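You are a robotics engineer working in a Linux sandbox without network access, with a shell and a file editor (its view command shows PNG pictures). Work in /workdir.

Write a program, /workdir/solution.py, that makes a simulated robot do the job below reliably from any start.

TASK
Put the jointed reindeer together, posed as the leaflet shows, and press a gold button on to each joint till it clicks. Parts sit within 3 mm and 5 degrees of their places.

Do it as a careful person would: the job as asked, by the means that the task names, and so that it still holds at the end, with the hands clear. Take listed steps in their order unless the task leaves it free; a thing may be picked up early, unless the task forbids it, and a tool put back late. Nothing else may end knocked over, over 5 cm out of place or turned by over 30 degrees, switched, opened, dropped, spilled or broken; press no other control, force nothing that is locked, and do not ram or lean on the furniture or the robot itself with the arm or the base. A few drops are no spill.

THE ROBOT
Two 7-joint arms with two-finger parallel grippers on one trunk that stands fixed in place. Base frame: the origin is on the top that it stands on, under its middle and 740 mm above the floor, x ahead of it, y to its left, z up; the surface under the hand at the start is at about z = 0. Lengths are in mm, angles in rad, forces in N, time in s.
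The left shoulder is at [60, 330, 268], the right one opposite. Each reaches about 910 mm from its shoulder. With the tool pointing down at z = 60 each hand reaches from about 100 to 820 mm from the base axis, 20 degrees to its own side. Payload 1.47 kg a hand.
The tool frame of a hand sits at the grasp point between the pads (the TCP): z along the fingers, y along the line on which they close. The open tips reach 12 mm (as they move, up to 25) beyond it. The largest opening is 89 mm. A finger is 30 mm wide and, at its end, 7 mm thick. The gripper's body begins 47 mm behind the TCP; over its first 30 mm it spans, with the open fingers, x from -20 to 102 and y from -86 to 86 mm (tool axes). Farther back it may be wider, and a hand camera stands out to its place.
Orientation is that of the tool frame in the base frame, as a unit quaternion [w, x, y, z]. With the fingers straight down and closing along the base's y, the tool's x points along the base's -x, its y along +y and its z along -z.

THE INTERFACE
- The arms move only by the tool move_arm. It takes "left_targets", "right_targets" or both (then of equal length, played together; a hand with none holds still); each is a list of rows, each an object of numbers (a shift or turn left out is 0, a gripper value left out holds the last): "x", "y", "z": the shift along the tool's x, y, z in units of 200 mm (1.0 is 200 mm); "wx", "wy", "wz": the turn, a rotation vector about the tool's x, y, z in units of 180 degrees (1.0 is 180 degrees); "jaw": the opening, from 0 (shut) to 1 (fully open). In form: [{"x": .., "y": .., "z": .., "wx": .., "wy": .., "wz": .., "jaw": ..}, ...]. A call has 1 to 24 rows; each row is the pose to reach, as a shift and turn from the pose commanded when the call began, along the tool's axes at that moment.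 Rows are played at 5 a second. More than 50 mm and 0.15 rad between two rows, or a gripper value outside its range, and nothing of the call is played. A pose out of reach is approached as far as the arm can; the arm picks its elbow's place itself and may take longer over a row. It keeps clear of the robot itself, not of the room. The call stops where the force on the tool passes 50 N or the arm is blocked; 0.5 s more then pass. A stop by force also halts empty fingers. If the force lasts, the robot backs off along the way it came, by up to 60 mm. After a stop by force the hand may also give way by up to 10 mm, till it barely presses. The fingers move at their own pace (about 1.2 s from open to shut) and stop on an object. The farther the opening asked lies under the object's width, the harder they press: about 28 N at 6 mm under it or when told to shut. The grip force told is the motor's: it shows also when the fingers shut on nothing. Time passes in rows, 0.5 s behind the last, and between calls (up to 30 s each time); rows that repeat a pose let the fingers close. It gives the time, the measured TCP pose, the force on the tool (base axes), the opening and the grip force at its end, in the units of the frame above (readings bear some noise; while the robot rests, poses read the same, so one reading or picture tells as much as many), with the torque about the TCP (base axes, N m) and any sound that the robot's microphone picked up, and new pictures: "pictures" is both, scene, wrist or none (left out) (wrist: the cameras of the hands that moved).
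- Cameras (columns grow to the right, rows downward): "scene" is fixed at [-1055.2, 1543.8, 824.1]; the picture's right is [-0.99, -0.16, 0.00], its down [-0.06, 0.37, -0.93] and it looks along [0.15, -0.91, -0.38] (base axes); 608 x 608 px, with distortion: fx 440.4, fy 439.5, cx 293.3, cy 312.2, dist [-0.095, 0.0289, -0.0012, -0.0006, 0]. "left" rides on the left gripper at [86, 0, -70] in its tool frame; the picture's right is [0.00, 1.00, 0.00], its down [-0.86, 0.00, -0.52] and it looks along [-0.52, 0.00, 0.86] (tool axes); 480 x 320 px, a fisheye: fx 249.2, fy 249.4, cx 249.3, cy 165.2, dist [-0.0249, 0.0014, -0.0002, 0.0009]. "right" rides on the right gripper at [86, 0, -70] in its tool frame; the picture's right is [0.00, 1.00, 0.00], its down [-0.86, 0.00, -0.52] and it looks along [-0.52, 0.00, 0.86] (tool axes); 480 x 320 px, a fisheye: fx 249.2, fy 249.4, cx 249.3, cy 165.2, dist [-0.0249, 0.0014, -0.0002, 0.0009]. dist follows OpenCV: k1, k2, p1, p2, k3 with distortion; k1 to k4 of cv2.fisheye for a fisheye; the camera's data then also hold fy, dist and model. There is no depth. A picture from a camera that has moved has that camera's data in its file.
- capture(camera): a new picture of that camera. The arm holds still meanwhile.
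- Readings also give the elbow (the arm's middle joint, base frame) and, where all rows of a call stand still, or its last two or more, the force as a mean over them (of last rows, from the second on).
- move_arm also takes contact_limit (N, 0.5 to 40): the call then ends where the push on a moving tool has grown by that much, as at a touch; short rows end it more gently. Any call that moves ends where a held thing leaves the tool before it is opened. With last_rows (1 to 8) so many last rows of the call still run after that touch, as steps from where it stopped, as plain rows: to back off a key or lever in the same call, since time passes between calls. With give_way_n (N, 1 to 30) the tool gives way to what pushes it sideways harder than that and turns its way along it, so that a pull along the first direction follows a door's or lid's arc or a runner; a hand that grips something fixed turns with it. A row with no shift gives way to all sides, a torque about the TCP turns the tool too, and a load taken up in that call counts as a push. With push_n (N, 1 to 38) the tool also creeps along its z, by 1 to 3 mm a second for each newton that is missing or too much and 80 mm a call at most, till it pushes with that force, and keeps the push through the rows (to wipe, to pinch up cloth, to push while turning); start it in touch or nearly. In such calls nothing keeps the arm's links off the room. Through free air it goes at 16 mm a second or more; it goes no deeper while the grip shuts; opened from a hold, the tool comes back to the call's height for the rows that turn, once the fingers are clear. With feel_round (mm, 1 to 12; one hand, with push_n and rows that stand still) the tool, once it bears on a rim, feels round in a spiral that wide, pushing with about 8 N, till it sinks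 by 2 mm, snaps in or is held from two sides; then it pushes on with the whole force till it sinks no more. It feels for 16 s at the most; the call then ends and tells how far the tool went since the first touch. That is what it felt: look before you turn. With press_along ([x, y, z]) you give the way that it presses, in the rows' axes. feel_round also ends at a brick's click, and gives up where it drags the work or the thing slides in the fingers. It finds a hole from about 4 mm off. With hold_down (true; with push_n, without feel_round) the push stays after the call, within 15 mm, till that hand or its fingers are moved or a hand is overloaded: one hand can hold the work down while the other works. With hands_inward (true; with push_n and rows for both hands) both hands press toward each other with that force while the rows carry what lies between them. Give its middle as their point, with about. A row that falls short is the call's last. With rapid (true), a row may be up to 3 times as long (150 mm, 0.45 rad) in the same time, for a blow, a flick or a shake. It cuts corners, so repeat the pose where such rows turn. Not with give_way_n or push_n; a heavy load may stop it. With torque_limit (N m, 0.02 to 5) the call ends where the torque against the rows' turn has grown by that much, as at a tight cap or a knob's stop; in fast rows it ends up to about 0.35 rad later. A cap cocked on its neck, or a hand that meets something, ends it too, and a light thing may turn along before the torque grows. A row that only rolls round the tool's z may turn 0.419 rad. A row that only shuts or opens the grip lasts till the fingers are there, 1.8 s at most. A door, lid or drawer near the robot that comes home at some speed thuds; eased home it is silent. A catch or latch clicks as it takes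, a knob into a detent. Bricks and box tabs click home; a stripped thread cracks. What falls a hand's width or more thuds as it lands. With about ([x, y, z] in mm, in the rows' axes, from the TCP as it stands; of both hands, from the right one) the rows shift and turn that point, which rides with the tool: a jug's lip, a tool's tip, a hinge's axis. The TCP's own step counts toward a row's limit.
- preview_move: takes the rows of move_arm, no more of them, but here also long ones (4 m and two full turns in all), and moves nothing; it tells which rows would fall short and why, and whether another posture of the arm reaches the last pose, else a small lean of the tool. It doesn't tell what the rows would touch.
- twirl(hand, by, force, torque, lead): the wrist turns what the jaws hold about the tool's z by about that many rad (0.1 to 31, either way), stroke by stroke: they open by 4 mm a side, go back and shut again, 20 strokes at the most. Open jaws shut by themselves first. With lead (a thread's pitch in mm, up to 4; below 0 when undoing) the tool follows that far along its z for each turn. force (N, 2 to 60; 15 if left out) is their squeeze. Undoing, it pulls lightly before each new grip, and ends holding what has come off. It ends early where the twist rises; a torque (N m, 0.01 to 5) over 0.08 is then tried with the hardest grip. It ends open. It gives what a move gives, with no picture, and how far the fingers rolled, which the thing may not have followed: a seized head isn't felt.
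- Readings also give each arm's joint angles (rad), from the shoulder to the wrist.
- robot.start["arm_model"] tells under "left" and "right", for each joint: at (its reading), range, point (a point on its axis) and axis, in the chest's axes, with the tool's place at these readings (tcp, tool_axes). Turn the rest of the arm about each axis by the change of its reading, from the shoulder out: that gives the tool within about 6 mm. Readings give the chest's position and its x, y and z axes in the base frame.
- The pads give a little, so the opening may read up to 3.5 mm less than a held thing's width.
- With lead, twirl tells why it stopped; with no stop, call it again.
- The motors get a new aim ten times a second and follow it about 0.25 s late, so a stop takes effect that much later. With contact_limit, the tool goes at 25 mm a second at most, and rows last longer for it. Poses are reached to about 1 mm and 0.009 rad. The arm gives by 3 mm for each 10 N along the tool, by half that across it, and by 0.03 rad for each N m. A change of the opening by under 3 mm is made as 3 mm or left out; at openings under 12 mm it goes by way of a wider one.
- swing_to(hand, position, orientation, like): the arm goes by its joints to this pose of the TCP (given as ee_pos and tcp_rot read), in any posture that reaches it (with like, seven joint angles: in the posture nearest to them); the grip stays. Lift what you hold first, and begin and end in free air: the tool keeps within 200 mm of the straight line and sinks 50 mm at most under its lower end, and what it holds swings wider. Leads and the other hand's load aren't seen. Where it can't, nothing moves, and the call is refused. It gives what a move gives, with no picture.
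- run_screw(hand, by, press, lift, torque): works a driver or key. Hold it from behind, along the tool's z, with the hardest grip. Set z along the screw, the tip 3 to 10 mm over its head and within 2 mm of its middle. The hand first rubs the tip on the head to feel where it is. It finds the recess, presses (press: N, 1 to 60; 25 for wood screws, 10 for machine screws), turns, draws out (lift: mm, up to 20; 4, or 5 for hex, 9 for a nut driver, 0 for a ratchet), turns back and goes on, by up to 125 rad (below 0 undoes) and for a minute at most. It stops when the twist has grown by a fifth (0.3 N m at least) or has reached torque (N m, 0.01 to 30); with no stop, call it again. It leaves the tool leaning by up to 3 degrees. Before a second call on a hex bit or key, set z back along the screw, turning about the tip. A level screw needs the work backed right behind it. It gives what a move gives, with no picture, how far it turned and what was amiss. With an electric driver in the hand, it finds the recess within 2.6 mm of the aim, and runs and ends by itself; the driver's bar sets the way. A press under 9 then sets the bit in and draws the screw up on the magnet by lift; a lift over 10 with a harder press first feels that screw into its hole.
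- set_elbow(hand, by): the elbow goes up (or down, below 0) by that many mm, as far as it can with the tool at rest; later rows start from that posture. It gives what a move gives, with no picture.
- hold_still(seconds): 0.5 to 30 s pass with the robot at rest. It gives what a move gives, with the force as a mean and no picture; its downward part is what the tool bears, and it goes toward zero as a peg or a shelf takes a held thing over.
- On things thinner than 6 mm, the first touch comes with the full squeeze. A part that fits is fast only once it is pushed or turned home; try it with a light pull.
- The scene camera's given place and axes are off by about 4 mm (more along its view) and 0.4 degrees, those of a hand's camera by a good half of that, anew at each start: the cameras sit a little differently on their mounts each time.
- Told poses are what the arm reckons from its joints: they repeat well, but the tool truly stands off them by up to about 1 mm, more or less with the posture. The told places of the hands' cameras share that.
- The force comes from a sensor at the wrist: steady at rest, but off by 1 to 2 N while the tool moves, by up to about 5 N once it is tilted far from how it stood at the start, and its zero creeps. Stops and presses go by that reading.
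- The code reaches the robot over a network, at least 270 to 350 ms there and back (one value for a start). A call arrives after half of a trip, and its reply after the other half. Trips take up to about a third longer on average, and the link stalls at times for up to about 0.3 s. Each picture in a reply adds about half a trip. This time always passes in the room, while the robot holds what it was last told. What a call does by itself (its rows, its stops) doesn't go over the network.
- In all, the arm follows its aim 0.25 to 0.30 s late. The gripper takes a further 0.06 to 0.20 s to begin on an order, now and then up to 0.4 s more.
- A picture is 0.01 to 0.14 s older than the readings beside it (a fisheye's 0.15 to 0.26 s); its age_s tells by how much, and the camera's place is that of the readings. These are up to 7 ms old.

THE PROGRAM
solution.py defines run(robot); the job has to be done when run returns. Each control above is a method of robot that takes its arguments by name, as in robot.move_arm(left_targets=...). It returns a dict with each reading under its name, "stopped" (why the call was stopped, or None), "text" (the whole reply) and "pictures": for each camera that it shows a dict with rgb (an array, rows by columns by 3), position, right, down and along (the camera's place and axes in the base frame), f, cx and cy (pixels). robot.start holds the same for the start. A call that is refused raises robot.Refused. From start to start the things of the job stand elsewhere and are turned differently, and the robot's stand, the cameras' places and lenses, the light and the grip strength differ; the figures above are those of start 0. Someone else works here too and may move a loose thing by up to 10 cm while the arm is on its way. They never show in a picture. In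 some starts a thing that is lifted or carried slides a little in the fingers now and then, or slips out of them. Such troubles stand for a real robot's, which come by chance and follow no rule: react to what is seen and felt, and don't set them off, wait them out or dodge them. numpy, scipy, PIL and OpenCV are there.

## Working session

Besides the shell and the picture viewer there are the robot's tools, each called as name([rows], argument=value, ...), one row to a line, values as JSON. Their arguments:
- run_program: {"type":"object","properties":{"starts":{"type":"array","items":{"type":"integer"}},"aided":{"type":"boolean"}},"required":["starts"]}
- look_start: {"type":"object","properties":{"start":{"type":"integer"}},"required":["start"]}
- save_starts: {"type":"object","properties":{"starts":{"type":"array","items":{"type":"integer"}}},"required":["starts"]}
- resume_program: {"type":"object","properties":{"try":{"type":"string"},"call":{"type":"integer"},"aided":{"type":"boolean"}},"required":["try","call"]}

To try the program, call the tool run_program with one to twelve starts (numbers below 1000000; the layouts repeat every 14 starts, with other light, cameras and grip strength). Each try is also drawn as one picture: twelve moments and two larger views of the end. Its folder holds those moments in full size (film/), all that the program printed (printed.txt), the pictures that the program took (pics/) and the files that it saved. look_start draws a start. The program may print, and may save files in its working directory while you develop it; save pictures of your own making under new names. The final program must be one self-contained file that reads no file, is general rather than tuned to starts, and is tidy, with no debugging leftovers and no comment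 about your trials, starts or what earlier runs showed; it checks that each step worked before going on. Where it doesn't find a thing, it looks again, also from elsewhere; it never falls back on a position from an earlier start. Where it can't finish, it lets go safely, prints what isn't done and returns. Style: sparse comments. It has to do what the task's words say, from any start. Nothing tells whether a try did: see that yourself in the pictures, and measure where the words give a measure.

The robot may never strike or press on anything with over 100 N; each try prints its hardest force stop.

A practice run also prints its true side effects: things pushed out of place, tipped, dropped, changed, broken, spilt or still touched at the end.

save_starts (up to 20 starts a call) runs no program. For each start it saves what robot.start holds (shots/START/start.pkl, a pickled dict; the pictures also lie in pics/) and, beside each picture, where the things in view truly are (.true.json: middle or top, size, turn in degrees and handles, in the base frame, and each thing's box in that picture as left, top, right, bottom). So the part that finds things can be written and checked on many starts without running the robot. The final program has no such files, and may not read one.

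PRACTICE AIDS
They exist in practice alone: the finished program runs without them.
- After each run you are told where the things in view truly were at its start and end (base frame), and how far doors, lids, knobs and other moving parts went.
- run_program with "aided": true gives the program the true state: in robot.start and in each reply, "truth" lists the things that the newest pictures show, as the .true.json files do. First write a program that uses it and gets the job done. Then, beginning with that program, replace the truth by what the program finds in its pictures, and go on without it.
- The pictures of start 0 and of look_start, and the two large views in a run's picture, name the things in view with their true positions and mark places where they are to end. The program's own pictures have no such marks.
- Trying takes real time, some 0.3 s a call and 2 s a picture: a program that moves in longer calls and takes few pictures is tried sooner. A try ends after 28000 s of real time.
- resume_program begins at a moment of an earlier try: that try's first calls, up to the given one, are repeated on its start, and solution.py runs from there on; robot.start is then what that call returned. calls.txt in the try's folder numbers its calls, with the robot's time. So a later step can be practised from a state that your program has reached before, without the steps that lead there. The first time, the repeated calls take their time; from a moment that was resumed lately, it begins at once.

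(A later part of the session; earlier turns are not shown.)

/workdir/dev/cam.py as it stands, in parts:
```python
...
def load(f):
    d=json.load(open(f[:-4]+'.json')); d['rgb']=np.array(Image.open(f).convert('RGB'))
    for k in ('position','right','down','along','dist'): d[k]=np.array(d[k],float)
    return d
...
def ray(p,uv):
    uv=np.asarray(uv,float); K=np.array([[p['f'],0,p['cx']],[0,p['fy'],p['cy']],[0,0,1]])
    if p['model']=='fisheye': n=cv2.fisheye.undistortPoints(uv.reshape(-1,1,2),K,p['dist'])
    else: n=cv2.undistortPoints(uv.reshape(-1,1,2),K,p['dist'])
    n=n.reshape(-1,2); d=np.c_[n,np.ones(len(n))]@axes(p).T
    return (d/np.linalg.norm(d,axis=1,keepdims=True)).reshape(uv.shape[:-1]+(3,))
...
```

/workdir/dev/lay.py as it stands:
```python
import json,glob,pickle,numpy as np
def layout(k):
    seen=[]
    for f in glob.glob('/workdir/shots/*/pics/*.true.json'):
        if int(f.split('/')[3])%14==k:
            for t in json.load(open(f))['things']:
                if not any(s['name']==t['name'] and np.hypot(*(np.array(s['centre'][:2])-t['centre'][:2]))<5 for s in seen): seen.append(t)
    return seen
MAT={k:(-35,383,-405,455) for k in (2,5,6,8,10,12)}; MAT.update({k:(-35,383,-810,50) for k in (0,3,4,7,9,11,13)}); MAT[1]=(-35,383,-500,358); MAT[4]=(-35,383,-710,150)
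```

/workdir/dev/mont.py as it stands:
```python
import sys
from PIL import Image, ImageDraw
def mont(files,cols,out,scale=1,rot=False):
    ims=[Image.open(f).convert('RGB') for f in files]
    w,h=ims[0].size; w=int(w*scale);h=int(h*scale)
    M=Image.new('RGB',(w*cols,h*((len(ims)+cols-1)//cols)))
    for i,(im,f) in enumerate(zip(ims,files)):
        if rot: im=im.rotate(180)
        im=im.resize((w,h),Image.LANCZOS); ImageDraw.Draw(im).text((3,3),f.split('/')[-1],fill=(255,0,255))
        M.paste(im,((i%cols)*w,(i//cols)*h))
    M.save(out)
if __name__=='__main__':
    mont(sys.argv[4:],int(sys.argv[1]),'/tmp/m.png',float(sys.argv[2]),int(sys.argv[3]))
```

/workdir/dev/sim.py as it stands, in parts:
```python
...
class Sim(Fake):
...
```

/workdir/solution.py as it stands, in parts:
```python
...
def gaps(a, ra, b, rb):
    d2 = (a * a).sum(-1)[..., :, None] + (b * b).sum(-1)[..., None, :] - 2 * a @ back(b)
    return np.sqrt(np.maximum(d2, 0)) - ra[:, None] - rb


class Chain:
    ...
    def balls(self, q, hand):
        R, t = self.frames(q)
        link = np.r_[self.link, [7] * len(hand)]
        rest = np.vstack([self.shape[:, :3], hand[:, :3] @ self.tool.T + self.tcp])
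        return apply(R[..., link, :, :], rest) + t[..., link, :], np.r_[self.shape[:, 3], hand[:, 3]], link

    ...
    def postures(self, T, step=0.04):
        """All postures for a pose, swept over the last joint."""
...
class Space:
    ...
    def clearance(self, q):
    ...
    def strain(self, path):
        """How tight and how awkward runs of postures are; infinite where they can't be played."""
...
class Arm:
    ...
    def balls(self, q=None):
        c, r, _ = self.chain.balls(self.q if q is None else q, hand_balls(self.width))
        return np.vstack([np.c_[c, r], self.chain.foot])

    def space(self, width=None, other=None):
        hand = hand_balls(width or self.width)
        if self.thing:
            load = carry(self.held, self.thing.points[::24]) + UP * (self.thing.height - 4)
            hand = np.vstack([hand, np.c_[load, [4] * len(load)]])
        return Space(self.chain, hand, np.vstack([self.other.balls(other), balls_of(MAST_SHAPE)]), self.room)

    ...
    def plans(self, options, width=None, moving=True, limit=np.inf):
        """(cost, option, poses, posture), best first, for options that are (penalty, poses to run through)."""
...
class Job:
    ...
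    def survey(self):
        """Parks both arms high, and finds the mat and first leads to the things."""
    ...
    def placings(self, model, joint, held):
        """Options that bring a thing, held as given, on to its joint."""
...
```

```bash
cd /workdir/dev; cat vis.py; cat sim.py
```

```text
import cv2
from scipy import fft, ndimage
from kin import *
from shapes import *


def hull(circles):
    around = np.linspace(0, 2 * np.pi, 72, endpoint=False)
    points = np.vstack([np.c_[x + r * np.cos(around), y + r * np.sin(around)] for x, y, r in circles])
    return cv2.convexHull(points.astype(np.float32))[:, 0].astype(float)


def inside(polygon, points):
    side = np.roll(polygon, -1, 0) - polygon
    out = np.c_[side[:, 1], -side[:, 0]]
    return (points[..., :2] @ out.T <= (polygon * out).sum(1)).all(-1)


def tint(rgb, mat):
    """Red over green and green over blue, as logarithms, against the mat's colour."""
    return -np.diff(np.log((rgb + 8) / (mat + 8)), axis=-1)


def circle(count):
    around = np.linspace(0, 2 * np.pi, count, endpoint=False)
    return np.c_[np.cos(around), np.sin(around), 0 * around]


class Plate:
    """A flat painted part. Its frame lies in its top face."""
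    height, yaws = THICK, np.linspace(0, 2 * np.pi, 60, endpoint=False)

    def __init__(self, name, spacing=1.5):
        self.name = name
        self.solid, self.paint = ([(c, hull(circles)) for c, circles in group] for group in DRAWINGS[name])
        points, normals = [], []
        for _, polygon in self.solid + self.paint:
            ring = np.vstack([polygon, polygon[0]])
            side = np.diff(ring, axis=0)
            run = np.r_[0, np.cumsum(norm(side))]
            at = np.arange(0.3, run[-1], min(spacing, run[-1] / 20))
            points.append(np.c_[np.interp(at, run, ring[:, 0]), np.interp(at, run, ring[:, 1]), 0 * at])
            way = (side / norm(side)[:, None])[np.searchsorted(run, at) - 1]
            normals.append(np.c_[way[:, 1], -way[:, 0], 0 * at])
        points, normals = np.vstack(points), np.vstack(normals)
        deep, within, beyond, far = (self.colour_at(points + normals * d) for d in (-1.5, -0.15, 0.15, 1.5))
        keep = (within != beyond).any(1) & within.any(1) & (deep == within).all(1) & (far == beyond).all(1)
        self.points, self.normals, self.within, self.beyond = points[keep], normals[keep], within[keep], beyond[keep]
        self.rim = ~self.beyond.any(1)
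        grid = np.mgrid[-100:101:CELL, -100:101:CELL, 0:1].reshape(3, -1).T
        self.area = grid[self.covers(grid)]
        self.middle = self.area.mean(0)
        self.tint = tint(self.colour_at(self.area), np.array(COLOURS['mat']))

    def covers(self, points):
        return np.any([inside(polygon, points) for _, polygon in self.solid], 0)

    def colour_at(self, points):
        out = np.zeros(points.shape[:-1] + (3,))
        for colour, polygon in self.solid + self.paint:
            out[inside(polygon, points)] = COLOURS[colour]
        return out * self.covers(points)[..., None]

    def edges(self, eye):
        """Clean edges as seen from the eye: points, outward normals and the change of colour, where known."""
        wall = ((eye - self.points) * self.normals).sum(1) / max(eye[2], 1) * THICK
        keep = ~self.rim | (wall < 0.3)
        change = (self.beyond - self.within) * ~self.rim[:, None]
        return self.points[keep], self.normals[keep], change[keep]


class Button:
    """A gold button. Its frame lies at the foot of its shallow dome."""
    name, radius, height, yaws, middle = 'button', 7., 8.3, [0.], np.zeros(3)

    def __init__(self):
        self.normals = circle(48)
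        self.points = self.normals * self.radius
        self.area = np.vstack([circle(6) * 2, circle(14) * 5])
        self.tint = np.tile(tint(np.array(COLOURS['brass']), np.array(COLOURS['mat'])), (len(self.area), 1))

    def edges(self, eye):
        near = self.normals @ eye > self.radius
        top, foot = near | (eye[2] > 0), near | (eye[2] < -self.height)
        side = np.cross(UP, eye) / norm(eye[:2])
        sides = np.repeat([side, -side], 4, 0)
        drop = UP * self.height * np.tile([0.2, 0.4, 0.6, 0.8], 2)[:, None]
        points = np.vstack([self.points[top], self.points[foot] - UP * self.height, sides * self.radius - drop])
        return points, np.vstack([self.normals[top], self.normals[foot], sides]), 0 * points


class View:
    """A hand camera's picture; pose takes the camera's frame to the base frame."""

    def __init__(self, picture, fix=np.eye(4)):
        axes = Rotation.from_matrix(np.c_[picture['right'], picture['down'], picture['along']]).as_matrix()
        self.told = frame(picture['position'], axes)
        self.pose = self.told @ fix
        self.focal, self.centre = np.array([picture['f'], picture['fy']]), np.array([picture['cx'], picture['cy']])
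        self.dist = np.r_[np.array(picture['dist'], float)[::-1], 1]
        self.rgb = cv2.GaussianBlur(np.asarray(picture['rgb'], np.float32), (0, 0), 0.6)
        rows, cols = np.indices(self.rgb.shape[:2])
        self.clear = (norm((np.dstack([cols, rows]) - self.centre) / self.focal) < 0.95).astype(np.uint8)
        self.clear[:3] = self.clear[-3:] = self.clear[:, :3] = self.clear[:, -3:] = 0

    def pixels(self, c):
        radius = np.hypot(c[..., 0], c[..., 1]) + 1e-9
        angle = np.minimum(np.arctan2(radius, c[..., 2]), 1.5)
        return self.centre + self.focal * c[..., :2] * (angle * np.polyval(self.dist, angle ** 2) / radius)[..., None]

    def project(self, points):
        return self.pixels(carry(inv(self.pose), points))

    def tints(self, points):
        """Tints at places, and whether they show. The mat, the bluest thing there is, serves as the reference."""
        pixels = cv2.blur(self.rgb, (5, 5))[(self.clear > 0) & (self.rgb[..., 2] > 0.3 * self.rgb.mean())][::7]
        order = np.argsort(pixels[:, 2] / (pixels[:, 0] + 1))
        mat, uv = np.median(pixels[order[int(0.82 * len(order)):]], 0), self.project(points)
        return tint(self.sample(self.rgb, uv), mat), self.sample(self.clear, uv) > 0

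    def hide(self, points):
        cv2.fillConvexPoly(self.clear, cv2.convexHull(self.project(points).round().astype(np.int32)), 0)

    def hide_balls(self, balls):
        around = np.linspace(0, 2 * np.pi, 12, endpoint=False)[:, None]
        for *centre, radius in balls:
            way = centre - self.pose[:3, 3]
            if way @ self.pose[:3, 2] > 0.2 * norm(way):
                _, u, v = np.linalg.svd([way])[2]
                self.hide(centre + (radius + 6) * (u * np.cos(around) + v * np.sin(around)))

    def hide_fingers(self, tool, width):
        y, z = width / 2, tip_reach(width)
        for side in (-1, 1):
            for section in ([(y - 1.5, z + 1), (y + 10, z + 1), (y - 1.5, z - 42), (y + 17, z - 42)],
                            [(y - 2, z - 38), (y + 20, z - 38), (0, -70), (80, -70)]):
                self.hide(carry(tool, [(x, side * a, b) for x in (-17, 17) for a, b in section]))

    def sample(self, image, uv):
        return cv2.remap(image, np.array(uv, np.float32, ndmin=3, order='C'), None, cv2.INTER_LINEAR).reshape(uv.shape[:-1] + image.shape[2:])

    def match(self, model, seen, span):
        """Looks for the model's edges up to span pixels from where the pose `seen` (camera frame) puts them."""
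        points, normals, change = model.edges(inv(seen)[:3, 3])
        uv = self.pixels(carry(seen, points))
        along = self.pixels(carry(seen, points + 0.1 * np.cross(UP, normals))) - uv
        along /= norm(along)[:, None] + 1e-9
        across = along[:, ::-1] * [1, -1]
        across *= np.sign(((self.pixels(carry(seen, points + 0.1 * normals)) - uv) * across).sum(1))[:, None]
        shown = self.sample(self.clear, uv) > 0
        steps = np.arange(-span - 1, span + 1.1, 0.5)
        line = uv[:, None] + steps[:, None] * across[:, None]
        profile = sum(self.sample(self.rgb, line + s * along[:, None]) for s in (-1, 0, 1)) / 3
        slope = (profile[:, 2:] - profile[:, :-2]) / (profile.mean((1, 2))[:, None, None] + 15)
        known = change.any(1)
        strength = np.where(known[:, None], (slope * (change / (norm(change)[:, None] + 1e-9))[:, None]).sum(2), norm(slope))
        a, b, c = strength[:, :-2], strength[:, 1:-1], strength[:, 2:]
        score = b * ((b >= a) & (b > c)) * np.exp(-0.7 * (steps[2:-2] / span) ** 2)
        k, n = score.argmax(1), np.arange(len(uv))
        a, b, c = a[n, k], b[n, k], c[n, k]
        shift = steps[k + 2] + 0.25 * np.clip((a - c) / np.minimum(a - 2 * b + c, -1e-6), -1, 1)
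        weight = np.clip((b - 0.04) / 0.1, 0, 1) * (score[n, k] > 0) * np.where(known, 1, 0.7)
        return points[shown], (uv + shift[:, None] * across)[shown], across[shown], weight[shown]


def adjust(sights, sigma, spans=(6, 4, 2.5, 2)):
    """Fits parameters with prior spread sigma. A sight is (view, model, function from parameters to pose in the camera).

    Returns the parameters, the share of visible edges that were met, and the number of visible edges."""
    sigma = np.array(sigma, float)
    x, share, count = np.zeros(len(sigma)), 0., 0
    for span in spans:
        found = [view.match(model, seen(x * sigma), span) for view, model, seen in sights]
        weight = np.concatenate([f[3] for f in found])
        count = len(weight)
        if count < 8:
            return x * sigma, 0., count

        def misses(x):
            return np.concatenate([((view.pixels(carry(seen(x * sigma), points)) - uv) * across).sum(1)
                                   for (view, _, seen), (points, uv, across, _) in zip(sights, found)])

        miss = misses(x)
        J = np.stack([(misses(x + 1e-3 * e) - miss) / 1e-3 for e in np.eye(len(x))], 1)
        step = np.zeros(len(x))
        for soft in np.geomspace(span, max(span / 5, 0.5), 8):
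            w = weight / (1 + ((miss + J @ step) / soft) ** 2) ** 2
            step = -np.linalg.solve(J.T @ (J * w[:, None]) + np.eye(len(x)), J.T @ (w * miss) + x)
        x += step
        share = np.mean((np.abs(miss + J @ step) < 1) & (weight > 0.2))
    return x * sigma, share, count


def locate(model, views, guess, sigma, spans=(6, 4, 2.5, 2)):
    sights = [(v, model, lambda x, T=inv(v.pose) @ guess: T @ nudge(x)) for v in views]
    x, share, count = adjust(sights, sigma, spans)
    return guess @ nudge(x), share, count


def lattice(low, high, z, cell=CELL):
    x, y = np.mgrid[low[0]:high[0]:cell, low[1]:high[1]:cell]
    return np.dstack([x, y, 0 * x + z])


def suspects(model, view, low, high, count):
    """Flat poses at which the picture's edges and tints are most like the model's."""
    eye = view.pose[:3, 3]
    grid = lattice(np.maximum(low, eye[:2] - 1.8 * eye[2]), np.minimum(high, eye[:2] + 1.8 * eye[2]), 10.)
    if min(grid.shape[:2]) < 10:
        return []
    tints, shown = view.tints(grid)
    light = np.log(view.sample(cv2.GaussianBlur(view.rgb, (0, 0), 150 / eye[2]), view.project(grid)) + 15)
    gx, gy = np.gradient(light, axis=(0, 1))
    grain = np.dstack([(gx * gx - gy * gy).sum(2), 2 * (gx * gy).sum(2)]) / ((gx * gx + gy * gy).sum(2, keepdims=True) + 0.015)
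    tints = np.clip(tints, -0.8, 1.3)
    image = np.dstack([grain, tints, (tints ** 2).sum(2), shown]) * ndimage.binary_erosion(shown)[..., None]
    size = [fft.next_fast_len(n + 46, True) for n in shown.shape]
    spectrum = fft.rfft2(image.astype(np.float32).transpose(2, 0, 1), size)
    scores = []
    for yaw in model.yaws:
        T = flat(0, 0, 0, yaw) @ frame(-model.middle)
        doubled = 2 * (np.arctan2(model.normals[:, 1], model.normals[:, 0]) + yaw)
        paint = np.c_[2 * model.tint, -np.ones(len(model.area)), 0.25 - (model.tint ** 2).sum(1)] / len(model.area)
        kernel = np.zeros((*size, 6), np.float32)
        for points, part, values in ((model.points, kernel[..., :2], np.c_[np.cos(doubled), np.sin(doubled)] / len(doubled)),
                                     (model.area, kernel[..., 2:], paint)):
            np.add.at(part, tuple((carry(T, points)[:, :2] / CELL).round().astype(int).T), values)
        total = (spectrum * fft.rfft2(kernel.transpose(2, 0, 1).copy()).conj()).sum(0)
        scores.append(fft.irfft2(total, size)[:shown.shape[0], :shown.shape[1]])
    scores = np.array(scores)
    peaks = np.argwhere((scores == ndimage.maximum_filter(scores, (9, 5, 5), mode='wrap')) & (scores > 0.2))
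    peaks = sorted(peaks, key=lambda at: -scores[tuple(at)])[:count]
    return [flat(*grid[i, j], model.yaws[k]) @ frame(-model.middle) for k, i, j in peaks]


def likeness(model, view, pose):
    """From 0 to 1: how well the tints at the pose are the model's, and whether enough of it shows."""
    tints, shown = view.tints(carry(pose, model.area))
    if shown.mean() < 0.3:
        return 0.
    miss = norm(tints - model.tint)[shown] / (0.2 + 0.35 * norm(model.tint).mean())
    return np.exp(-0.5 * miss ** 2).mean() * min(shown.mean() + 0.35, 1)


def detect(model, view, low, high, count=8):
    """(score, pose) of the model's kind of thing in a picture, lying on the mat or on a rest; best first."""
    eye, found = view.pose[:3, 3], []
    for guess in suspects(model, view, low, high, count):
        for z in (model.height, REST + model.height)[:1 if model.name in ('body', 'button') else 2]:
            ray = carry(guess, model.middle) - eye
            pose, share, _ = locate(model, [view], frame(ray * (z - guess[2, 3]) / ray[2]) @ guess, LEVEL,
                                    np.geomspace(max(1100 / norm(ray), 3), 2, 4))
            found.append((share * likeness(model, view, pose), pose))
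    out = []
    for score, pose in sorted(found, key=lambda f: -f[0]):
        if all(norm(carry(pose, model.middle) - carry(other[1], model.middle)) > (10 if model.name == 'button' else 30) for other in out):
            out.append((score, pose))
    return out


class Table:
    """The work mat: where it lies, the room around it and what is on it."""

    def __init__(self, views, body, columns):
        grid = lattice((-400, -1300), (900, 1300), 0., 4.)
        steps, light, weight = np.zeros((2, *grid.shape[:2])), np.zeros(grid.shape[:2]), np.full(grid.shape[:2], 1e-3)
        for view in views:
            uv = view.project(grid)
            blue = np.log(view.sample(view.rgb, uv)[..., 2] + 10)
            shown = ndimage.binary_erosion(view.sample(view.clear, uv) > 0, iterations=2)
            steps += np.clip(np.gradient(blue), -0.1, 0.1) * shown
            light, weight = light + blue * shown, weight + shown
        a, b = (MAT_SIZE // 4).astype(int)
        along_y = ndimage.uniform_filter1d(steps[0] / weight, b, 1, origin=-(b // 2))
        along_x = ndimage.uniform_filter1d(steps[1] / weight, a, 0, origin=-(a // 2))
        score = along_y[a:, :-b] - along_y[:-a, :-b] + along_x[:-a, b:] - along_x[:-a, :-b]
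        corner = grid[:-a, :-b, :2]
        score[(np.abs(corner + MAT_SIZE / 2 - body[:2, 3]) > MAT_SIZE / 2 - 30).any(2)] = -1
        i, j = np.unravel_index(score.argmax(), score.shape)
        self.low, self.high, self.columns = corner[i, j], corner[i, j] + MAT_SIZE, columns

        # The dark floor shows past the open side; leaflets and a wall stand past the other.
        past = [light[rows, j:j + b].sum() / weight[rows, j:j + b].sum() for rows in (slice(i - 30, i - 10), slice(i + a + 10, i + a + 30))]
        low, high = np.minimum(self.low - (230, 160), -NEAR), np.maximum(self.high + (230, 160), NEAR)
        if past[0] < past[1]:
            self.room = Room(low - (300, 0), high, [(1, self.high[0])])
        else:
            self.room = Room(low, high + (300, 0), [(-1, self.low[0])])
        LOG('## mat', self.low, self.high, past, score.max())
        self.grid = lattice(self.low - 40, self.high + 40, 2.)
        self.taken = np.ones(self.grid.shape[:2], bool)
        for view in views:
            self.note(view)

    def note(self, view):
        tints, shown = view.tints(self.grid)
        shown &= norm(self.grid[..., :2] - view.pose[:2, 3]) < 1.4 * view.pose[2, 3]
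        self.taken[shown] = ndimage.binary_opening(norm(tints) > 0.27, np.ones((2, 2)))[shown]

    def cells(self, points):
        at = np.clip(((points[..., :2] - self.grid[0, 0, :2]) / CELL).round().astype(int), 0, np.array(self.taken.shape) - 1)
        return at[..., 0], at[..., 1]

    def distances(self, points):
        free = np.ones_like(self.taken)
        free[self.cells(points)] = False
        return ndimage.distance_transform_edt(free) * CELL

    def leeway(self, points, without):
        """How far places are from any thing, the one that covers `without` left aside."""
        others = self.taken & (self.distances(without) > 8)
        return (ndimage.distance_transform_edt(~others) * CELL)[self.cells(points)]

    def inset(self, points):
        return np.minimum(points[..., :2] - self.low, self.high - points[..., :2]).min(-1)

    def off_columns(self, points):
        """Distances from the left arm's foot, the right arm's and the mast's."""
        return norm(points[..., None, :2] - self.columns)
import os; os.environ['OMP_NUM_THREADS']='1'; os.environ['OPENBLAS_NUM_THREADS']='1'
from fake import *
from vis import *
from lay import layout
import cam,glob,time
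cv2.setNumThreads(1)
PL={n:Plate(n) for n in DRAWINGS}
g=np.mgrid[-100:100:.25,-100:100:.25,0:1].transpose(1,2,3,0)[:,:,0]
if os.path.exists('/tmp/tex.pkl'): TEX=pickle.load(open('/tmp/tex.pkl','rb'))
else:
    TEX={n:np.vstack([m.colour_at(g[i:i+50]) for i in range(0,800,50)]).astype(np.uint8) for n,m in PL.items()}; pickle.dump(TEX,open('/tmp/tex.pkl','wb'))
def centre(n):
    P=np.vstack([p for _,p in PL[n].solid]); return np.r_[(P.max(0)+P.min(0))/2,0]
def real(k):
    L=layout(k)
    for f in glob.glob('/workdir/runs/012*/views.pkl'):
        if int(f.split('start')[1].split('/')[0])%14==k:
            for d in pickle.load(open(f,'rb')):
                for t in d['truth']:
                    if 'button' in t['name'] and all(norm(np.array(t['centre'])-u['centre'])>5 for u in L): L.append(t)
    th=[];rests=[]
    for t in L:
        n=t['name'].replace('reindeer ','').replace('snap ',''); T=flat(*t['centre'][:2],0,np.radians(t['yaw']))
        if n in PL: th.append([n,raised(T,4 if n=='body' else 16)@frame(-centre(n))])
        elif n=='button': th.append([n,raised(T,8.3)])
        elif 'rest' in n: rests.append((T,np.array(t['size'][:2])/2))
    W=flat(350,-45,0,np.pi) if k==1 else flat(0,0 if k in (2,5,6,8,10,12) else -305 if k==4 else -405,0)
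    return th,rests,W
COL=np.array([[60,330],[60,-330],[0,0.]])
def rdist(r,p): return norm(np.maximum(np.abs(carry(inv(r[0]),np.r_[p[:2],0])[:2])-r[1],0))
def make(seed):
    rng=np.random.default_rng(seed); U=rng.uniform
    while True:
        if seed<14: th,rests,W=real(seed)
        else:
            W=[flat(0,0,0),flat(0,-405,0),flat(0,-405,0),flat(0,-305,0),flat(0,-200,0),flat(350,-45,0,np.pi),flat(350,300,0,np.pi)][seed%7]
            B=W@flat(U(140,220),U(-25,45),4,-np.pi/2+U(-.6,.6)); A=W@flat(U(150,280),U(250,315),0,U(-.6,.6)); H=W@flat(U(130,285),U(-260,-195),0,U(-.6,.6))
            th=[['body',B]]+[[n,A@flat(0,y,16,-np.pi/2)@frame(-centre(n))] for n,y in (('hind leg',86),('foreleg',29),('hind leg',-29),('foreleg',-86))]
            th+=[[n,H@flat(x,y,16,-np.pi/2)@frame(-centre(n))] for n,x,y in (('head',3,-40),('tail',-12,56))]
            rests=[(A,np.array([45,105])),(H,np.array([45,80]))]
        B=[t[1] for t in th if t[0]=='body'][0]; obs=rests+[(B,np.array([82,36]))]
        if seed>=14 and min(rdist(r,c) for r in obs for c in COL)<65: continue
        while sum(t[0]=='button' for t in th)<6:
            p=carry(W,(U(-22,175),U(-270,280),8.3))
            if abs(carry(inv(W),p)[1])>65 and min(rdist(r,p) for r in obs)>25 and norm(COL-p[:2]).min()>76 and all(norm(t[1][:3,3]-p)>33 for t in th): th.append(['button',frame(p)])
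        return th,rests,W
class Sim(Fake):
    def __init__(s,seed):
        super().__init__(seed if seed<14 else [10,0,3,4,4,1,1][seed%7]); s.th,s.rests,s.W=make(seed); s.held={a:None for a in SIDES}; s.snapped=[]; s.rng=np.random.default_rng(seed)
        p=dict(s.start['pictures']['left'],right=[1,0,0],down=[0,1,0],along=[0,0,1]); p['dist']=np.array(p['dist']); s.rays=cam.ray(p,np.dstack(np.indices((320,480))[::-1])).reshape(-1,3).astype(np.float32)
        s.fix={a:nudge(s.rng.normal(size=6)*np.repeat([1.2,.003],3)) for a in SIDES}; s.body=[t for t in s.th if t[0]=='body'][0]
    def render(s,pic,a):
        C=s.T(a)@s.mount@s.fix[a]
        def hit(T,sel=slice(None)):
            L=(inv(T)@C).astype(np.float32); d=s.rays[sel]@L[:3,:3].T; return L[:2,3]+d[:,:2]*(L[2,3]/np.maximum(-d[:,2:],1e-3))
        p=hit(s.W); im=np.full((len(p),3),200.); im[p[:,0]<-47]=70; im[(p[:,0]>-35)&(p[:,0]<385)&(p[:,1]>-405)&(p[:,1]<455)]=(105,113,122)
        for T,h in s.rests: im[(np.abs(hit(raised(T,5)))<h).all(1)]=(195,158,112)
        for n,T in sorted(s.th,key=lambda t:t[1][2,3]):
            c=carry(inv(C),T[:3,3]); sel=np.flatnonzero(s.rays@c/norm(c)>np.cos(np.arcsin(min((14 if n=='button' else 105)/norm(c),1))))
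            if n=='button':
                for z in np.linspace(-8.3,0,9): im[sel[norm(hit(T@frame((0,0,z)),sel))<7]]=(200,150,70) if z==0 else (120,85,35)
            else:
                i=np.clip(((hit(T,sel)+100)*4).round(),0,799).astype(int); c=TEX[n][i[:,0],i[:,1]]; im[sel[c.any(1)]]=c[c.any(1)]
        return (cv2.GaussianBlur(im.reshape(320,480,3),(0,0),.8)+s.rng.normal(size=(320,480,1))*2).clip(0,255).astype(np.uint8)
    def reply(s,**kw):
        for a,h in s.held.items():
            if h: h[0][1]=s.T(a)@h[1]
        return super().reply(**kw)
    def move_arm(s,**kw):
        a=[a for a in SIDES if a+'_targets' in kw][0]; w0=s.w[a]; super().move_arm(**kw); s.calls-=1; text=''; T=s.T(a); h=s.held[a]
        if s.w[a]==0 and w0>0:
            for t in s.th:
                for x,y,z,w in ([(j[1],j[2],5,5) for j in JOINTS] if t[0]=='body' else [(*GRIPS[t[0]][:2],0,GRIPS[t[0]][3])]):
                    c=carry(inv(T)@t[1],(x,y,z))
                    if abs(c[0])<16 and abs(c[1])<(w0-w)/2 and 10<c[2]<tip_reach(w): s.held[a]=(t,flat(0,-c[1],0)@inv(T)@t[1]); s.w[a]=w
        elif h:
            n,P=h[0]; on=min(norm(carry(s.body[1],(j[1],j[2],0))[:2]-P[:2,3]) for j in JOINTS)<1.4
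            if s.w[a]>w0: s.held[a]=None; h[0][1]=flat(*P[:2,3],(8.3+8*on) if n=='button' else 4+4*on,yaw_of(P))
            elif n=='button' and on and P[2,3]<15: text='heard: snap'; s.snapped.append(1)
        return s.reply(text=text)
if __name__=='__main__':
    for k in sys.argv[1:]:
        os.makedirs('/tmp/fake/'+k,exist_ok=True); os.chdir('/tmp/fake/'+k); r=Sim(int(k)); t=time.time(); print('--- seed',k)
        open('things.txt','w').write('\n'.join('%s %s %d'%(n,T[:2,3].round(),np.degrees(yaw_of(T))) for n,T in r.th))
        runpy.run_path('/workdir/solution.py')['run'](r); print('    calls',r.calls,'snaps',len(r.snapped),'cpu %d'%(time.time()-t),flush=True)
```

```bash
cd /workdir/dev; cat fake.py; grep "##" /tmp/fake/10/log.txt | head -70
```

```text
import sys,pickle,runpy,os
sys.path.insert(0,'/workdir/dev')
from kin import *
class Refused(Exception): pass
class Fake:
    Refused=Refused
    def __init__(s,k):
        s.start=pickle.load(open('/workdir/shots/%d/start.pkl'%k,'rb')); s.C={a:Chain(s.start,a) for a in SIDES}
        s.q={a:np.array(s.start[a+'_joint angles']) for a in SIDES}; s.w={a:88.8 for a in SIDES}; s.calls=0
        s.aim={a:s.T(a) for a in SIDES}
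        s.mount=frame(LENS,Rotation.from_matrix(np.c_[[0,1,0],np.cross(SIGHT,[0,1,0]),SIGHT]).as_matrix())
    def T(s,a): return frame(*s.C[a].pose(s.q[a]))
    def reply(s,text='',stopped=None):
        d=dict(text=text,stopped=stopped,pictures={}); s.calls+=1
        for a in SIDES:
            T=s.T(a); d[a+'_ee_pos']=T[:3,3].tolist(); d[a+'_tcp_rot']=np.roll(Rotation.from_matrix(T[:3,:3]).as_quat(),1).tolist(); d[a+'_joint angles']=s.q[a].tolist(); d[a+'_grip_width']=s.w[a]; d[a+'_ft_force']=[0,0,0]
        return d
    def move_arm(s,**kw):
        for a in SIDES:
            rows=kw.get(a+'_targets')
            if rows:
                assert len(rows)<=24; A=s.aim[a]
                for r in rows:
                    s.aim[a]=A@nudge(np.array([r[k] for k in ('x','y','z','wx','wy','wz')])*np.repeat([200,np.pi],3))
                    s.q[a]=s.C[a].follow(s.q[a],s.aim[a])[0,-1]
                    if 'jaw' in r: s.w[a]=r['jaw']*OPEN
        return s.reply()
    def swing_to(s,hand,position,orientation,like): s.q[hand]=np.array(like); s.aim[hand]=s.T(hand); return s.reply()
    def render(s,pic,a): return pic['rgb']
    def capture(s,camera):
        d=s.reply(); p=dict(s.start['pictures'][camera]); T=s.T(camera)@s.mount
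        p.update(position=T[:3,3],right=T[:3,0],down=T[:3,1],along=T[:3,2]); p['rgb']=s.render(p,camera); d['pictures'][camera]=p; return d
if __name__=='__main__':
    for k in sys.argv[1:]:
        os.makedirs('/tmp/fake/'+k,exist_ok=True); os.chdir('/tmp/fake/'+k); r=Fake(int(k))
        runpy.run_path('/workdir/solution.py')['run'](r); print(k,r.calls)
   11 ## mat [ -32. -408.] [388. 452.] [np.float64(4.372389968557743), np.float64(5.341727439965585)] 0.33516244685897506
   14 ## leads body [array([195., -24.])]
   17 ## leads head [array([ 226., -292.])]
   20 ## leads tail [array([ 198., -201.])]
   23 ## leads hind leg [array([306., 334.]), array([267., 229.])]
   26 ## leads foreleg [array([246., 172.]), array([284., 279.])]
   27 ## leads button [array([138., 242.]), array([163., 276.]), array([  76., -223.]), array([  33., -131.]), array([  46., -179.]), array([ 25., 210.]), array([351., 339.])]
   28 ## found body 0.98 [192.3 -23.9   4. ] yaw -91.2 tilt [0. 0.]
   28 ## body [192.3  -23.89   4.  ] yaw -91.2 tilt [0. 0.] 1.0
   28 ## body [189.06 -23.28   4.  ] yaw -91.1 tilt [0. 0.] 1.0
   28 ## body [192.32 -24.83   4.  ] yaw -91.0 tilt [-0. -0.] 1.0
   29 ## body [191.16 -21.73   4.  ] yaw -91.1 tilt [ 0. -0.] 1.0
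   29 ## cal left [-1.28 -0.92 -0.94] [ 0.46 -1.05  0.66] 0.9992520568436799 [np.float64(-1.0), np.float64(1.6), np.float64(-2.6)]
   29 ## body [189.6  -22.71   4.  ] yaw -91.1 tilt [-0. -0.] 1.0
   29 ## body [192.34 -22.99   4.  ] yaw -91.2 tilt [ 0. -0.] 1.0
   29 ## body [190.74 -25.17   4.  ] yaw -91.1 tilt [ 0. -0.] 1.0
   29 ## cal right [0.95 1.08 0.54] [-1.03 -1.88 -2.08] 0.9992325402916347 [np.float64(2.1), np.float64(-0.0), np.float64(-2.1)]
   32 ## room 0.0 0.0 0.0 0.0 16.0 [291.72 244.12 136.08] stay [0.]
   33 ## found hind leg 0.94 [342.21 321.32  16.  ] yaw -109.0 tilt [ 0. -0.]
   33 ## pick hind leg [-0.03 -0.01 -0.  ] yaw 0.0 tilt [-0. -0.] 1.0 [ -2.3  -37.    21.57] yaw -106.0 tilt [0. 0.]
   33 ## held [-0.11  0.18  0.  ] yaw -0.0 tilt [0. 0.] 1.0
   34 ## held [-0.01  0.    0.  ] yaw -0.0 tilt [0. 0.] 1.0
   34 ## body [190.87 -23.43   4.  ] yaw -91.1 tilt [ 0. -0.] 1.0
   34 ## thread 0 0 1.9583328700889524e-06 [-0.  0.]
   34 ## body [190.92 -23.69   4.  ] yaw -91.1 tilt [ 0. -0.] 1.0
   34 ## measure 0 [-0.04  0.24 -0.01] yaw 0.3 tilt [-0.2  1.2] 1.0
   35 ## found hind leg 0.94 [304.21 214.29  16.  ] yaw -109.0 tilt [-0. -0.]
   35 ## pick hind leg [-0.02 -0.02  0.  ] yaw 0.0 tilt [-0. -0.] 1.0 [ -2.3  -37.    21.57] yaw -106.0 tilt [0. 0.]
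   37 ## found hind leg 0.94 [332.24  14.31   4.  ] yaw -90.0 tilt [ 0. -0.]
   37 ## pick hind leg [ 0.   -0.02  0.  ] yaw -0.0 tilt [-0. -0.] 1.0 [ -2.3  -37.    21.57] yaw -106.0 tilt [0. 0.]
   38 ## found hind leg 0.94 [297.64  52.21   4.  ] yaw 0.0 tilt [ 0. -0.]
   38 ## pick hind leg [ 0.03  0.02 -0.  ] yaw 0.0 tilt [0. 0.] 0.99 [ -2.3  -37.    21.57] yaw 74.0 tilt [0. 0.]
   38 ## TROUBLE the hind leg cannot be brought to its place
   39 ## found body 0.9 [190.84 -23.61   4.  ] yaw -91.0 tilt [ 0. -0.]
   39 ## body [190.84 -23.61   4.  ] yaw -91.0 tilt [ 0. -0.] 0.97
   39 ## measure 0 [-0.12 -0.45  0.  ] yaw -0.3 tilt [-0.  1.] 1.0
   40 ## found hind leg 0.94 [297.63  52.15   4.  ] yaw 0.0 tilt [-0. -0.]
   40 ## pick hind leg [0.08 0.07 0.  ] yaw -0.1 tilt [ 0. -0.] 1.0 [ -2.3  -37.    21.57] yaw 74.0 tilt [0. 0.]
   41 ## found hind leg 0.94 [297.61  52.2    4.  ] yaw 0.0 tilt [ 0. -0.]
   41 ## pick hind leg [ 0.02  0.02 -0.  ] yaw 0.0 tilt [0. 0.] 0.99 [ -2.3  -37.    21.57] yaw 74.0 tilt [0. 0.]
   42 ## found hind leg 0.95 [297.6   52.21   4.  ] yaw 0.1 tilt [0. 0.]
   42 ## pick hind leg [0.05 0.01 0.  ] yaw -0.1 tilt [-0. -0.] 1.0 [ -2.3  -37.    21.57] yaw -106.0 tilt [0. 0.]
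   42 ## TROUBLE the hind leg cannot be brought to its place
   43 ## found body 0.9 [190.93 -23.62   4.  ] yaw -91.0 tilt [0. 0.]
   43 ## body [190.94 -23.63   4.  ] yaw -91.0 tilt [0. 0.] 0.97
   43 ## measure 0 [-0.12 -0.34  0.01] yaw -0.4 tilt [-0.   1.1] 1.0
   44 ## found hind leg 0.94 [297.71  52.22   4.  ] yaw -0.0 tilt [-0. -0.]
   44 ## pick hind leg [-0.01 -0.01  0.  ] yaw -0.0 tilt [-0. -0.] 1.0 [ -2.3  -37.    21.57] yaw -106.0 tilt [0. 0.]
   45 ## found hind leg 0.94 [297.69  52.23   4.  ] yaw 0.0 tilt [-0. -0.]
   45 ## pick hind leg [-0.   -0.01  0.  ] yaw -0.0 tilt [-0. -0.] 1.0 [ -2.3  -37.    21.57] yaw -106.0 tilt [0. 0.]
   46 ## found hind leg 0.94 [297.63  52.22   4.  ] yaw 0.0 tilt [ 0. -0.]
   46 ## pick hind leg [-0.04 -0.01  0.  ] yaw 0.0 tilt [-0. -0.] 1.0 [ -2.3  -37.    21.57] yaw -106.0 tilt [0. 0.]
   47 ## TROUBLE the hind leg cannot be brought to its place
   47 ## found body 0.9 [190.92 -23.68   4.  ] yaw -91.0 tilt [-0. -0.]
   47 ## body [190.92 -23.68   4.  ] yaw -91.0 tilt [-0. -0.] 0.97
   47 ## measure 0 [-0.2  -0.48 -0.  ] yaw -0.3 tilt [0.  1.3] 0.97
   48 ## found hind leg 0.95 [297.65  52.23   4.  ] yaw 0.0 tilt [-0. -0.]
   49 ## pick hind leg [ 0.07  0.02 -0.  ] yaw -0.0 tilt [0. 0.] 0.98 [ -2.3  -37.    21.57] yaw 74.0 tilt [0. 0.]
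   49 ## found hind leg 0.95 [297.63  52.19   4.  ] yaw 0.0 tilt [-0. -0.]
   50 ## pick hind leg [ 0.05  0.03 -0.  ] yaw -0.0 tilt [ 0. -0.] 0.99 [ -2.3  -37.    21.57] yaw 74.0 tilt [0. 0.]
   50 ## found hind leg 0.95 [297.59  52.21   4.  ] yaw 0.2 tilt [0. 0.]
   51 ## pick hind leg [0.05 0.01 0.  ] yaw -0.1 tilt [-0. -0.] 1.0 [ -2.3  -37.    21.57] yaw -106.0 tilt [0. 0.]
   51 ## TROUBLE the hind leg cannot be brought to its place
   52 ## found body 0.9 [190.93 -23.63   4.  ] yaw -91.1 tilt [ 0. -0.]
   52 ## body [190.93 -23.63   4.  ] yaw -91.1 tilt [ 0. -0.] 0.97
   52 ## measure 0 [-0.22 -0.48 -0.  ] yaw -0.1 tilt [0.  1.1] 0.99
   53 ## found hind leg 0.94 [297.68  52.23   4.  ] yaw 0.0 tilt [-0. -0.]
   53 ## pick hind leg [ 0.02  0.   -0.  ] yaw -0.0 tilt [0. 0.] 0.99 [ -2.3  -37.    21.57] yaw 74.0 tilt [0. 0.]
   54 ## found hind leg 0.94 [297.63  52.21   4.  ] yaw 0.0 tilt [-0. -0.]
   54 ## pick hind leg [ 0.06  0.01 -0.  ] yaw -0.0 tilt [0. 0.] 1.0 [ -2.3  -37.    21.57] yaw 74.0 tilt [0. 0.]
```

```bash
cd /workdir/dev; cat > /tmp/t1.py <<'EOF'
import sys; sys.path.insert(0,'/workdir/dev')
import os; os.chdir('/tmp')
from sim import *
S=runpy.run_path('/workdir/solution.py')
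r=Sim(10); job=S['Job'](r); job.survey()
m=job.models['hind leg']
for arm in job.arms:
  for h in (0,np.pi):
    opts=job.placings(m,1,inv(S['grip'](m,h)))
    sp=arm.space(28,arm.other.home)
    T=opts[0][1][1]
    q=arm.chain.postures(T)
    c=sp.clearance(q) if len(q) else []
    st=sp.strain(q[:,None]) if len(q) else []
    print(arm.side,h,T[:3,3].round(),len(q),np.max(c) if len(q) else None,np.min(st) if len(q) else None,[round(p[0],1) for p in arm.plans(opts,28,False)])
    if len(q):
        qq=q[np.argmax(c)]; cc,rr,link=arm.chain.balls(qq,sp.hand)
        g=gaps(cc,rr,sp.fixed[:,:3],sp.fixed[:,3]); i,j=np.unravel_index(g[link>1].argmin(),g[link>1].shape); print('  ',cc[link>1][i],rr[link>1][i],link[link>1][i],sp.fixed[j])
EOF
python3 /tmp/t1.py
```

```text
left 0 [138.   1.  30.] 197 4.669608640369063 inf []
   [137.8    1.15 114.59] 40.0 7 [50.  0. 92. 34.]
left 3.141592653589793 [138.   1.  30.] 205 -34.99506885116312 inf []
   [ 53.83  27.6  105.6 ] 20.0 7 [50.  0. 92. 34.]
right 0 [138.   1.  30.] 210 4.65764308009615 inf []
   [137.8    1.13 114.57] 40.0 7 [50.  0. 92. 34.]
right 3.141592653589793 [138.   1.  30.] 205 -35.04110463112987 inf []
   [ 53.81  27.55 105.59] 20.0 7 [50.  0. 92. 34.]
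```

```bash
cd /workdir; ls runs; ls runs/010*/ runs/010*/film | head -40; grep -n "move\|swing" runs/010*/log.txt | sed -n 20,50p | cut -c1-220; python3 - <<'EOF'
from PIL import Image
im=Image.open('/workdir/shots/10/pics/000_scene.png'); print(im.size)
im.resize((1216,1216),Image.LANCZOS).save('/tmp/m.png')
EOF
```

```text
002_start6
003_start6
005_start1
006_start7
007_start7
008_start10
009_start10
010_start10
011_start0
011_start1
011_start4
011_start8
012_start0
012_start1
012_start12
012_start19
012_start29
012_start3
012_start4
012_start8
runs/010_start10/:
calls.txt
film
film.png
pics
printed.txt
solution.py

runs/010_start10/film:
00_0s.png
01_18s.png
02_44s.png
03_63s.png
04_82s.png
05_107s.png
06_129s.png
07_165s.png
08_195s.png
09_230s.png
10_285s.png
11_325s.png
(608, 608)grep: runs/010*/log.txt: No such file or directory
```

View /tmp/m.png

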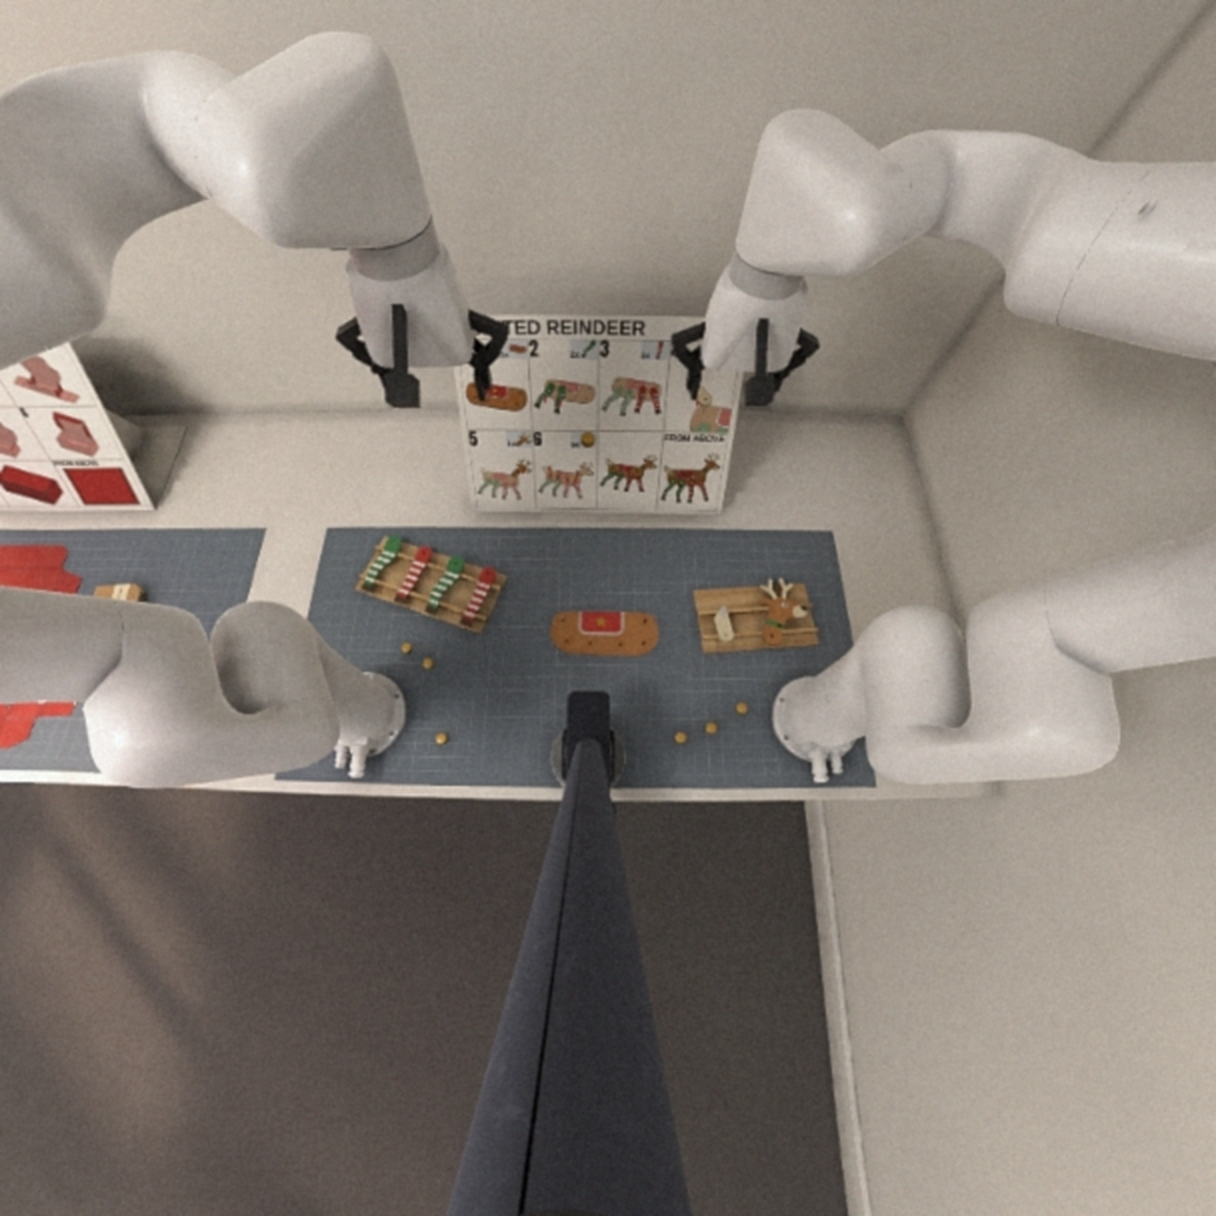

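```bash
cd /workdir/dev; cat cam.py; python3 - <<'EOF'
import pickle,numpy as np,cam
from PIL import Image
s=pickle.load(open('/workdir/shots/10/start.pkl','rb')); p=s['pictures']['scene']; p['dist']=np.array(p['dist'])
print(p['position'])
for uv in [(285,346),(304,346)]:
    r=cam.ray(p,np.array([uv],float)).reshape(3)
    for z in (90,110,130): print(uv,z,(np.array(p['position'])+r*(z-p['position'][2])/r[2]).round())
EOF
python3 mont.py 3 1 0 ../runs/010_start10/film/0[2-7]*.png
```

```text
import numpy as np, cv2, json
from PIL import Image
def load(f):
    d=json.load(open(f[:-4]+'.json')); d['rgb']=np.array(Image.open(f).convert('RGB'))
    for k in ('position','right','down','along','dist'): d[k]=np.array(d[k],float)
    return d
def axes(p):
    M=np.stack([p['right'],p['down'],p['along']],1); u,_,v=np.linalg.svd(M); return u@v
def project(p,P):
    c=(np.asarray(P,float)-p['position'])@axes(p); k=p['dist']
    r=np.hypot(c[...,0],c[...,1])+1e-12
    if p['model']=='fisheye':
        t=np.arctan2(r,c[...,2]); t2=t*t; s=t*(1+t2*(k[0]+t2*(k[1]+t2*(k[2]+t2*k[3]))))/r
        x,y=c[...,0]*s,c[...,1]*s
    else:
        z=np.maximum(c[...,2],1e-3); x,y=c[...,0]/z,c[...,1]/z; r2=x*x+y*y; s=1+k[0]*r2+k[1]*r2*r2+k[4]*r2**3
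        x,y=x*s+2*k[2]*x*y+k[3]*(r2+2*x*x),y*s+k[2]*(r2+2*y*y)+2*k[3]*x*y
    return np.stack([p['cx']+p['f']*x,p['cy']+p['fy']*y],-1)
def ray(p,uv):
    uv=np.asarray(uv,float); K=np.array([[p['f'],0,p['cx']],[0,p['fy'],p['cy']],[0,0,1]])
    if p['model']=='fisheye': n=cv2.fisheye.undistortPoints(uv.reshape(-1,1,2),K,p['dist'])
    else: n=cv2.undistortPoints(uv.reshape(-1,1,2),K,p['dist'])
    n=n.reshape(-1,2); d=np.c_[n,np.ones(len(n))]@axes(p).T
    return (d/np.linalg.norm(d,axis=1,keepdims=True)).reshape(uv.shape[:-1]+(3,))
def onz(p,uv,z=0):
    d=ray(p,uv); return p['position']+d*((z-p['position'][2])/d[...,2:])
def warp(p,o,ex,ey,w,h,inter=cv2.INTER_CUBIC):
    j,i=np.meshgrid(np.arange(w),np.arange(h)); P=np.asarray(o,float)+j[...,None]*np.asarray(ex,float)+i[...,None]*np.asarray(ey,float)
    uv=project(p,P).astype(np.float32); return cv2.remap(p['rgb'],uv[...,0],uv[...,1],inter)
[-1.031e+02  6.000e-01  7.815e+02]
(285, 346) 90 [77. 24. 90.]
(285, 346) 110 [ 72.  23. 110.]
(285, 346) 130 [ 67.  23. 130.]
(304, 346) 90 [ 77. -26.  90.]
(304, 346) 110 [ 72. -25. 110.]
(304, 346) 130 [ 67. -24. 130.]
```

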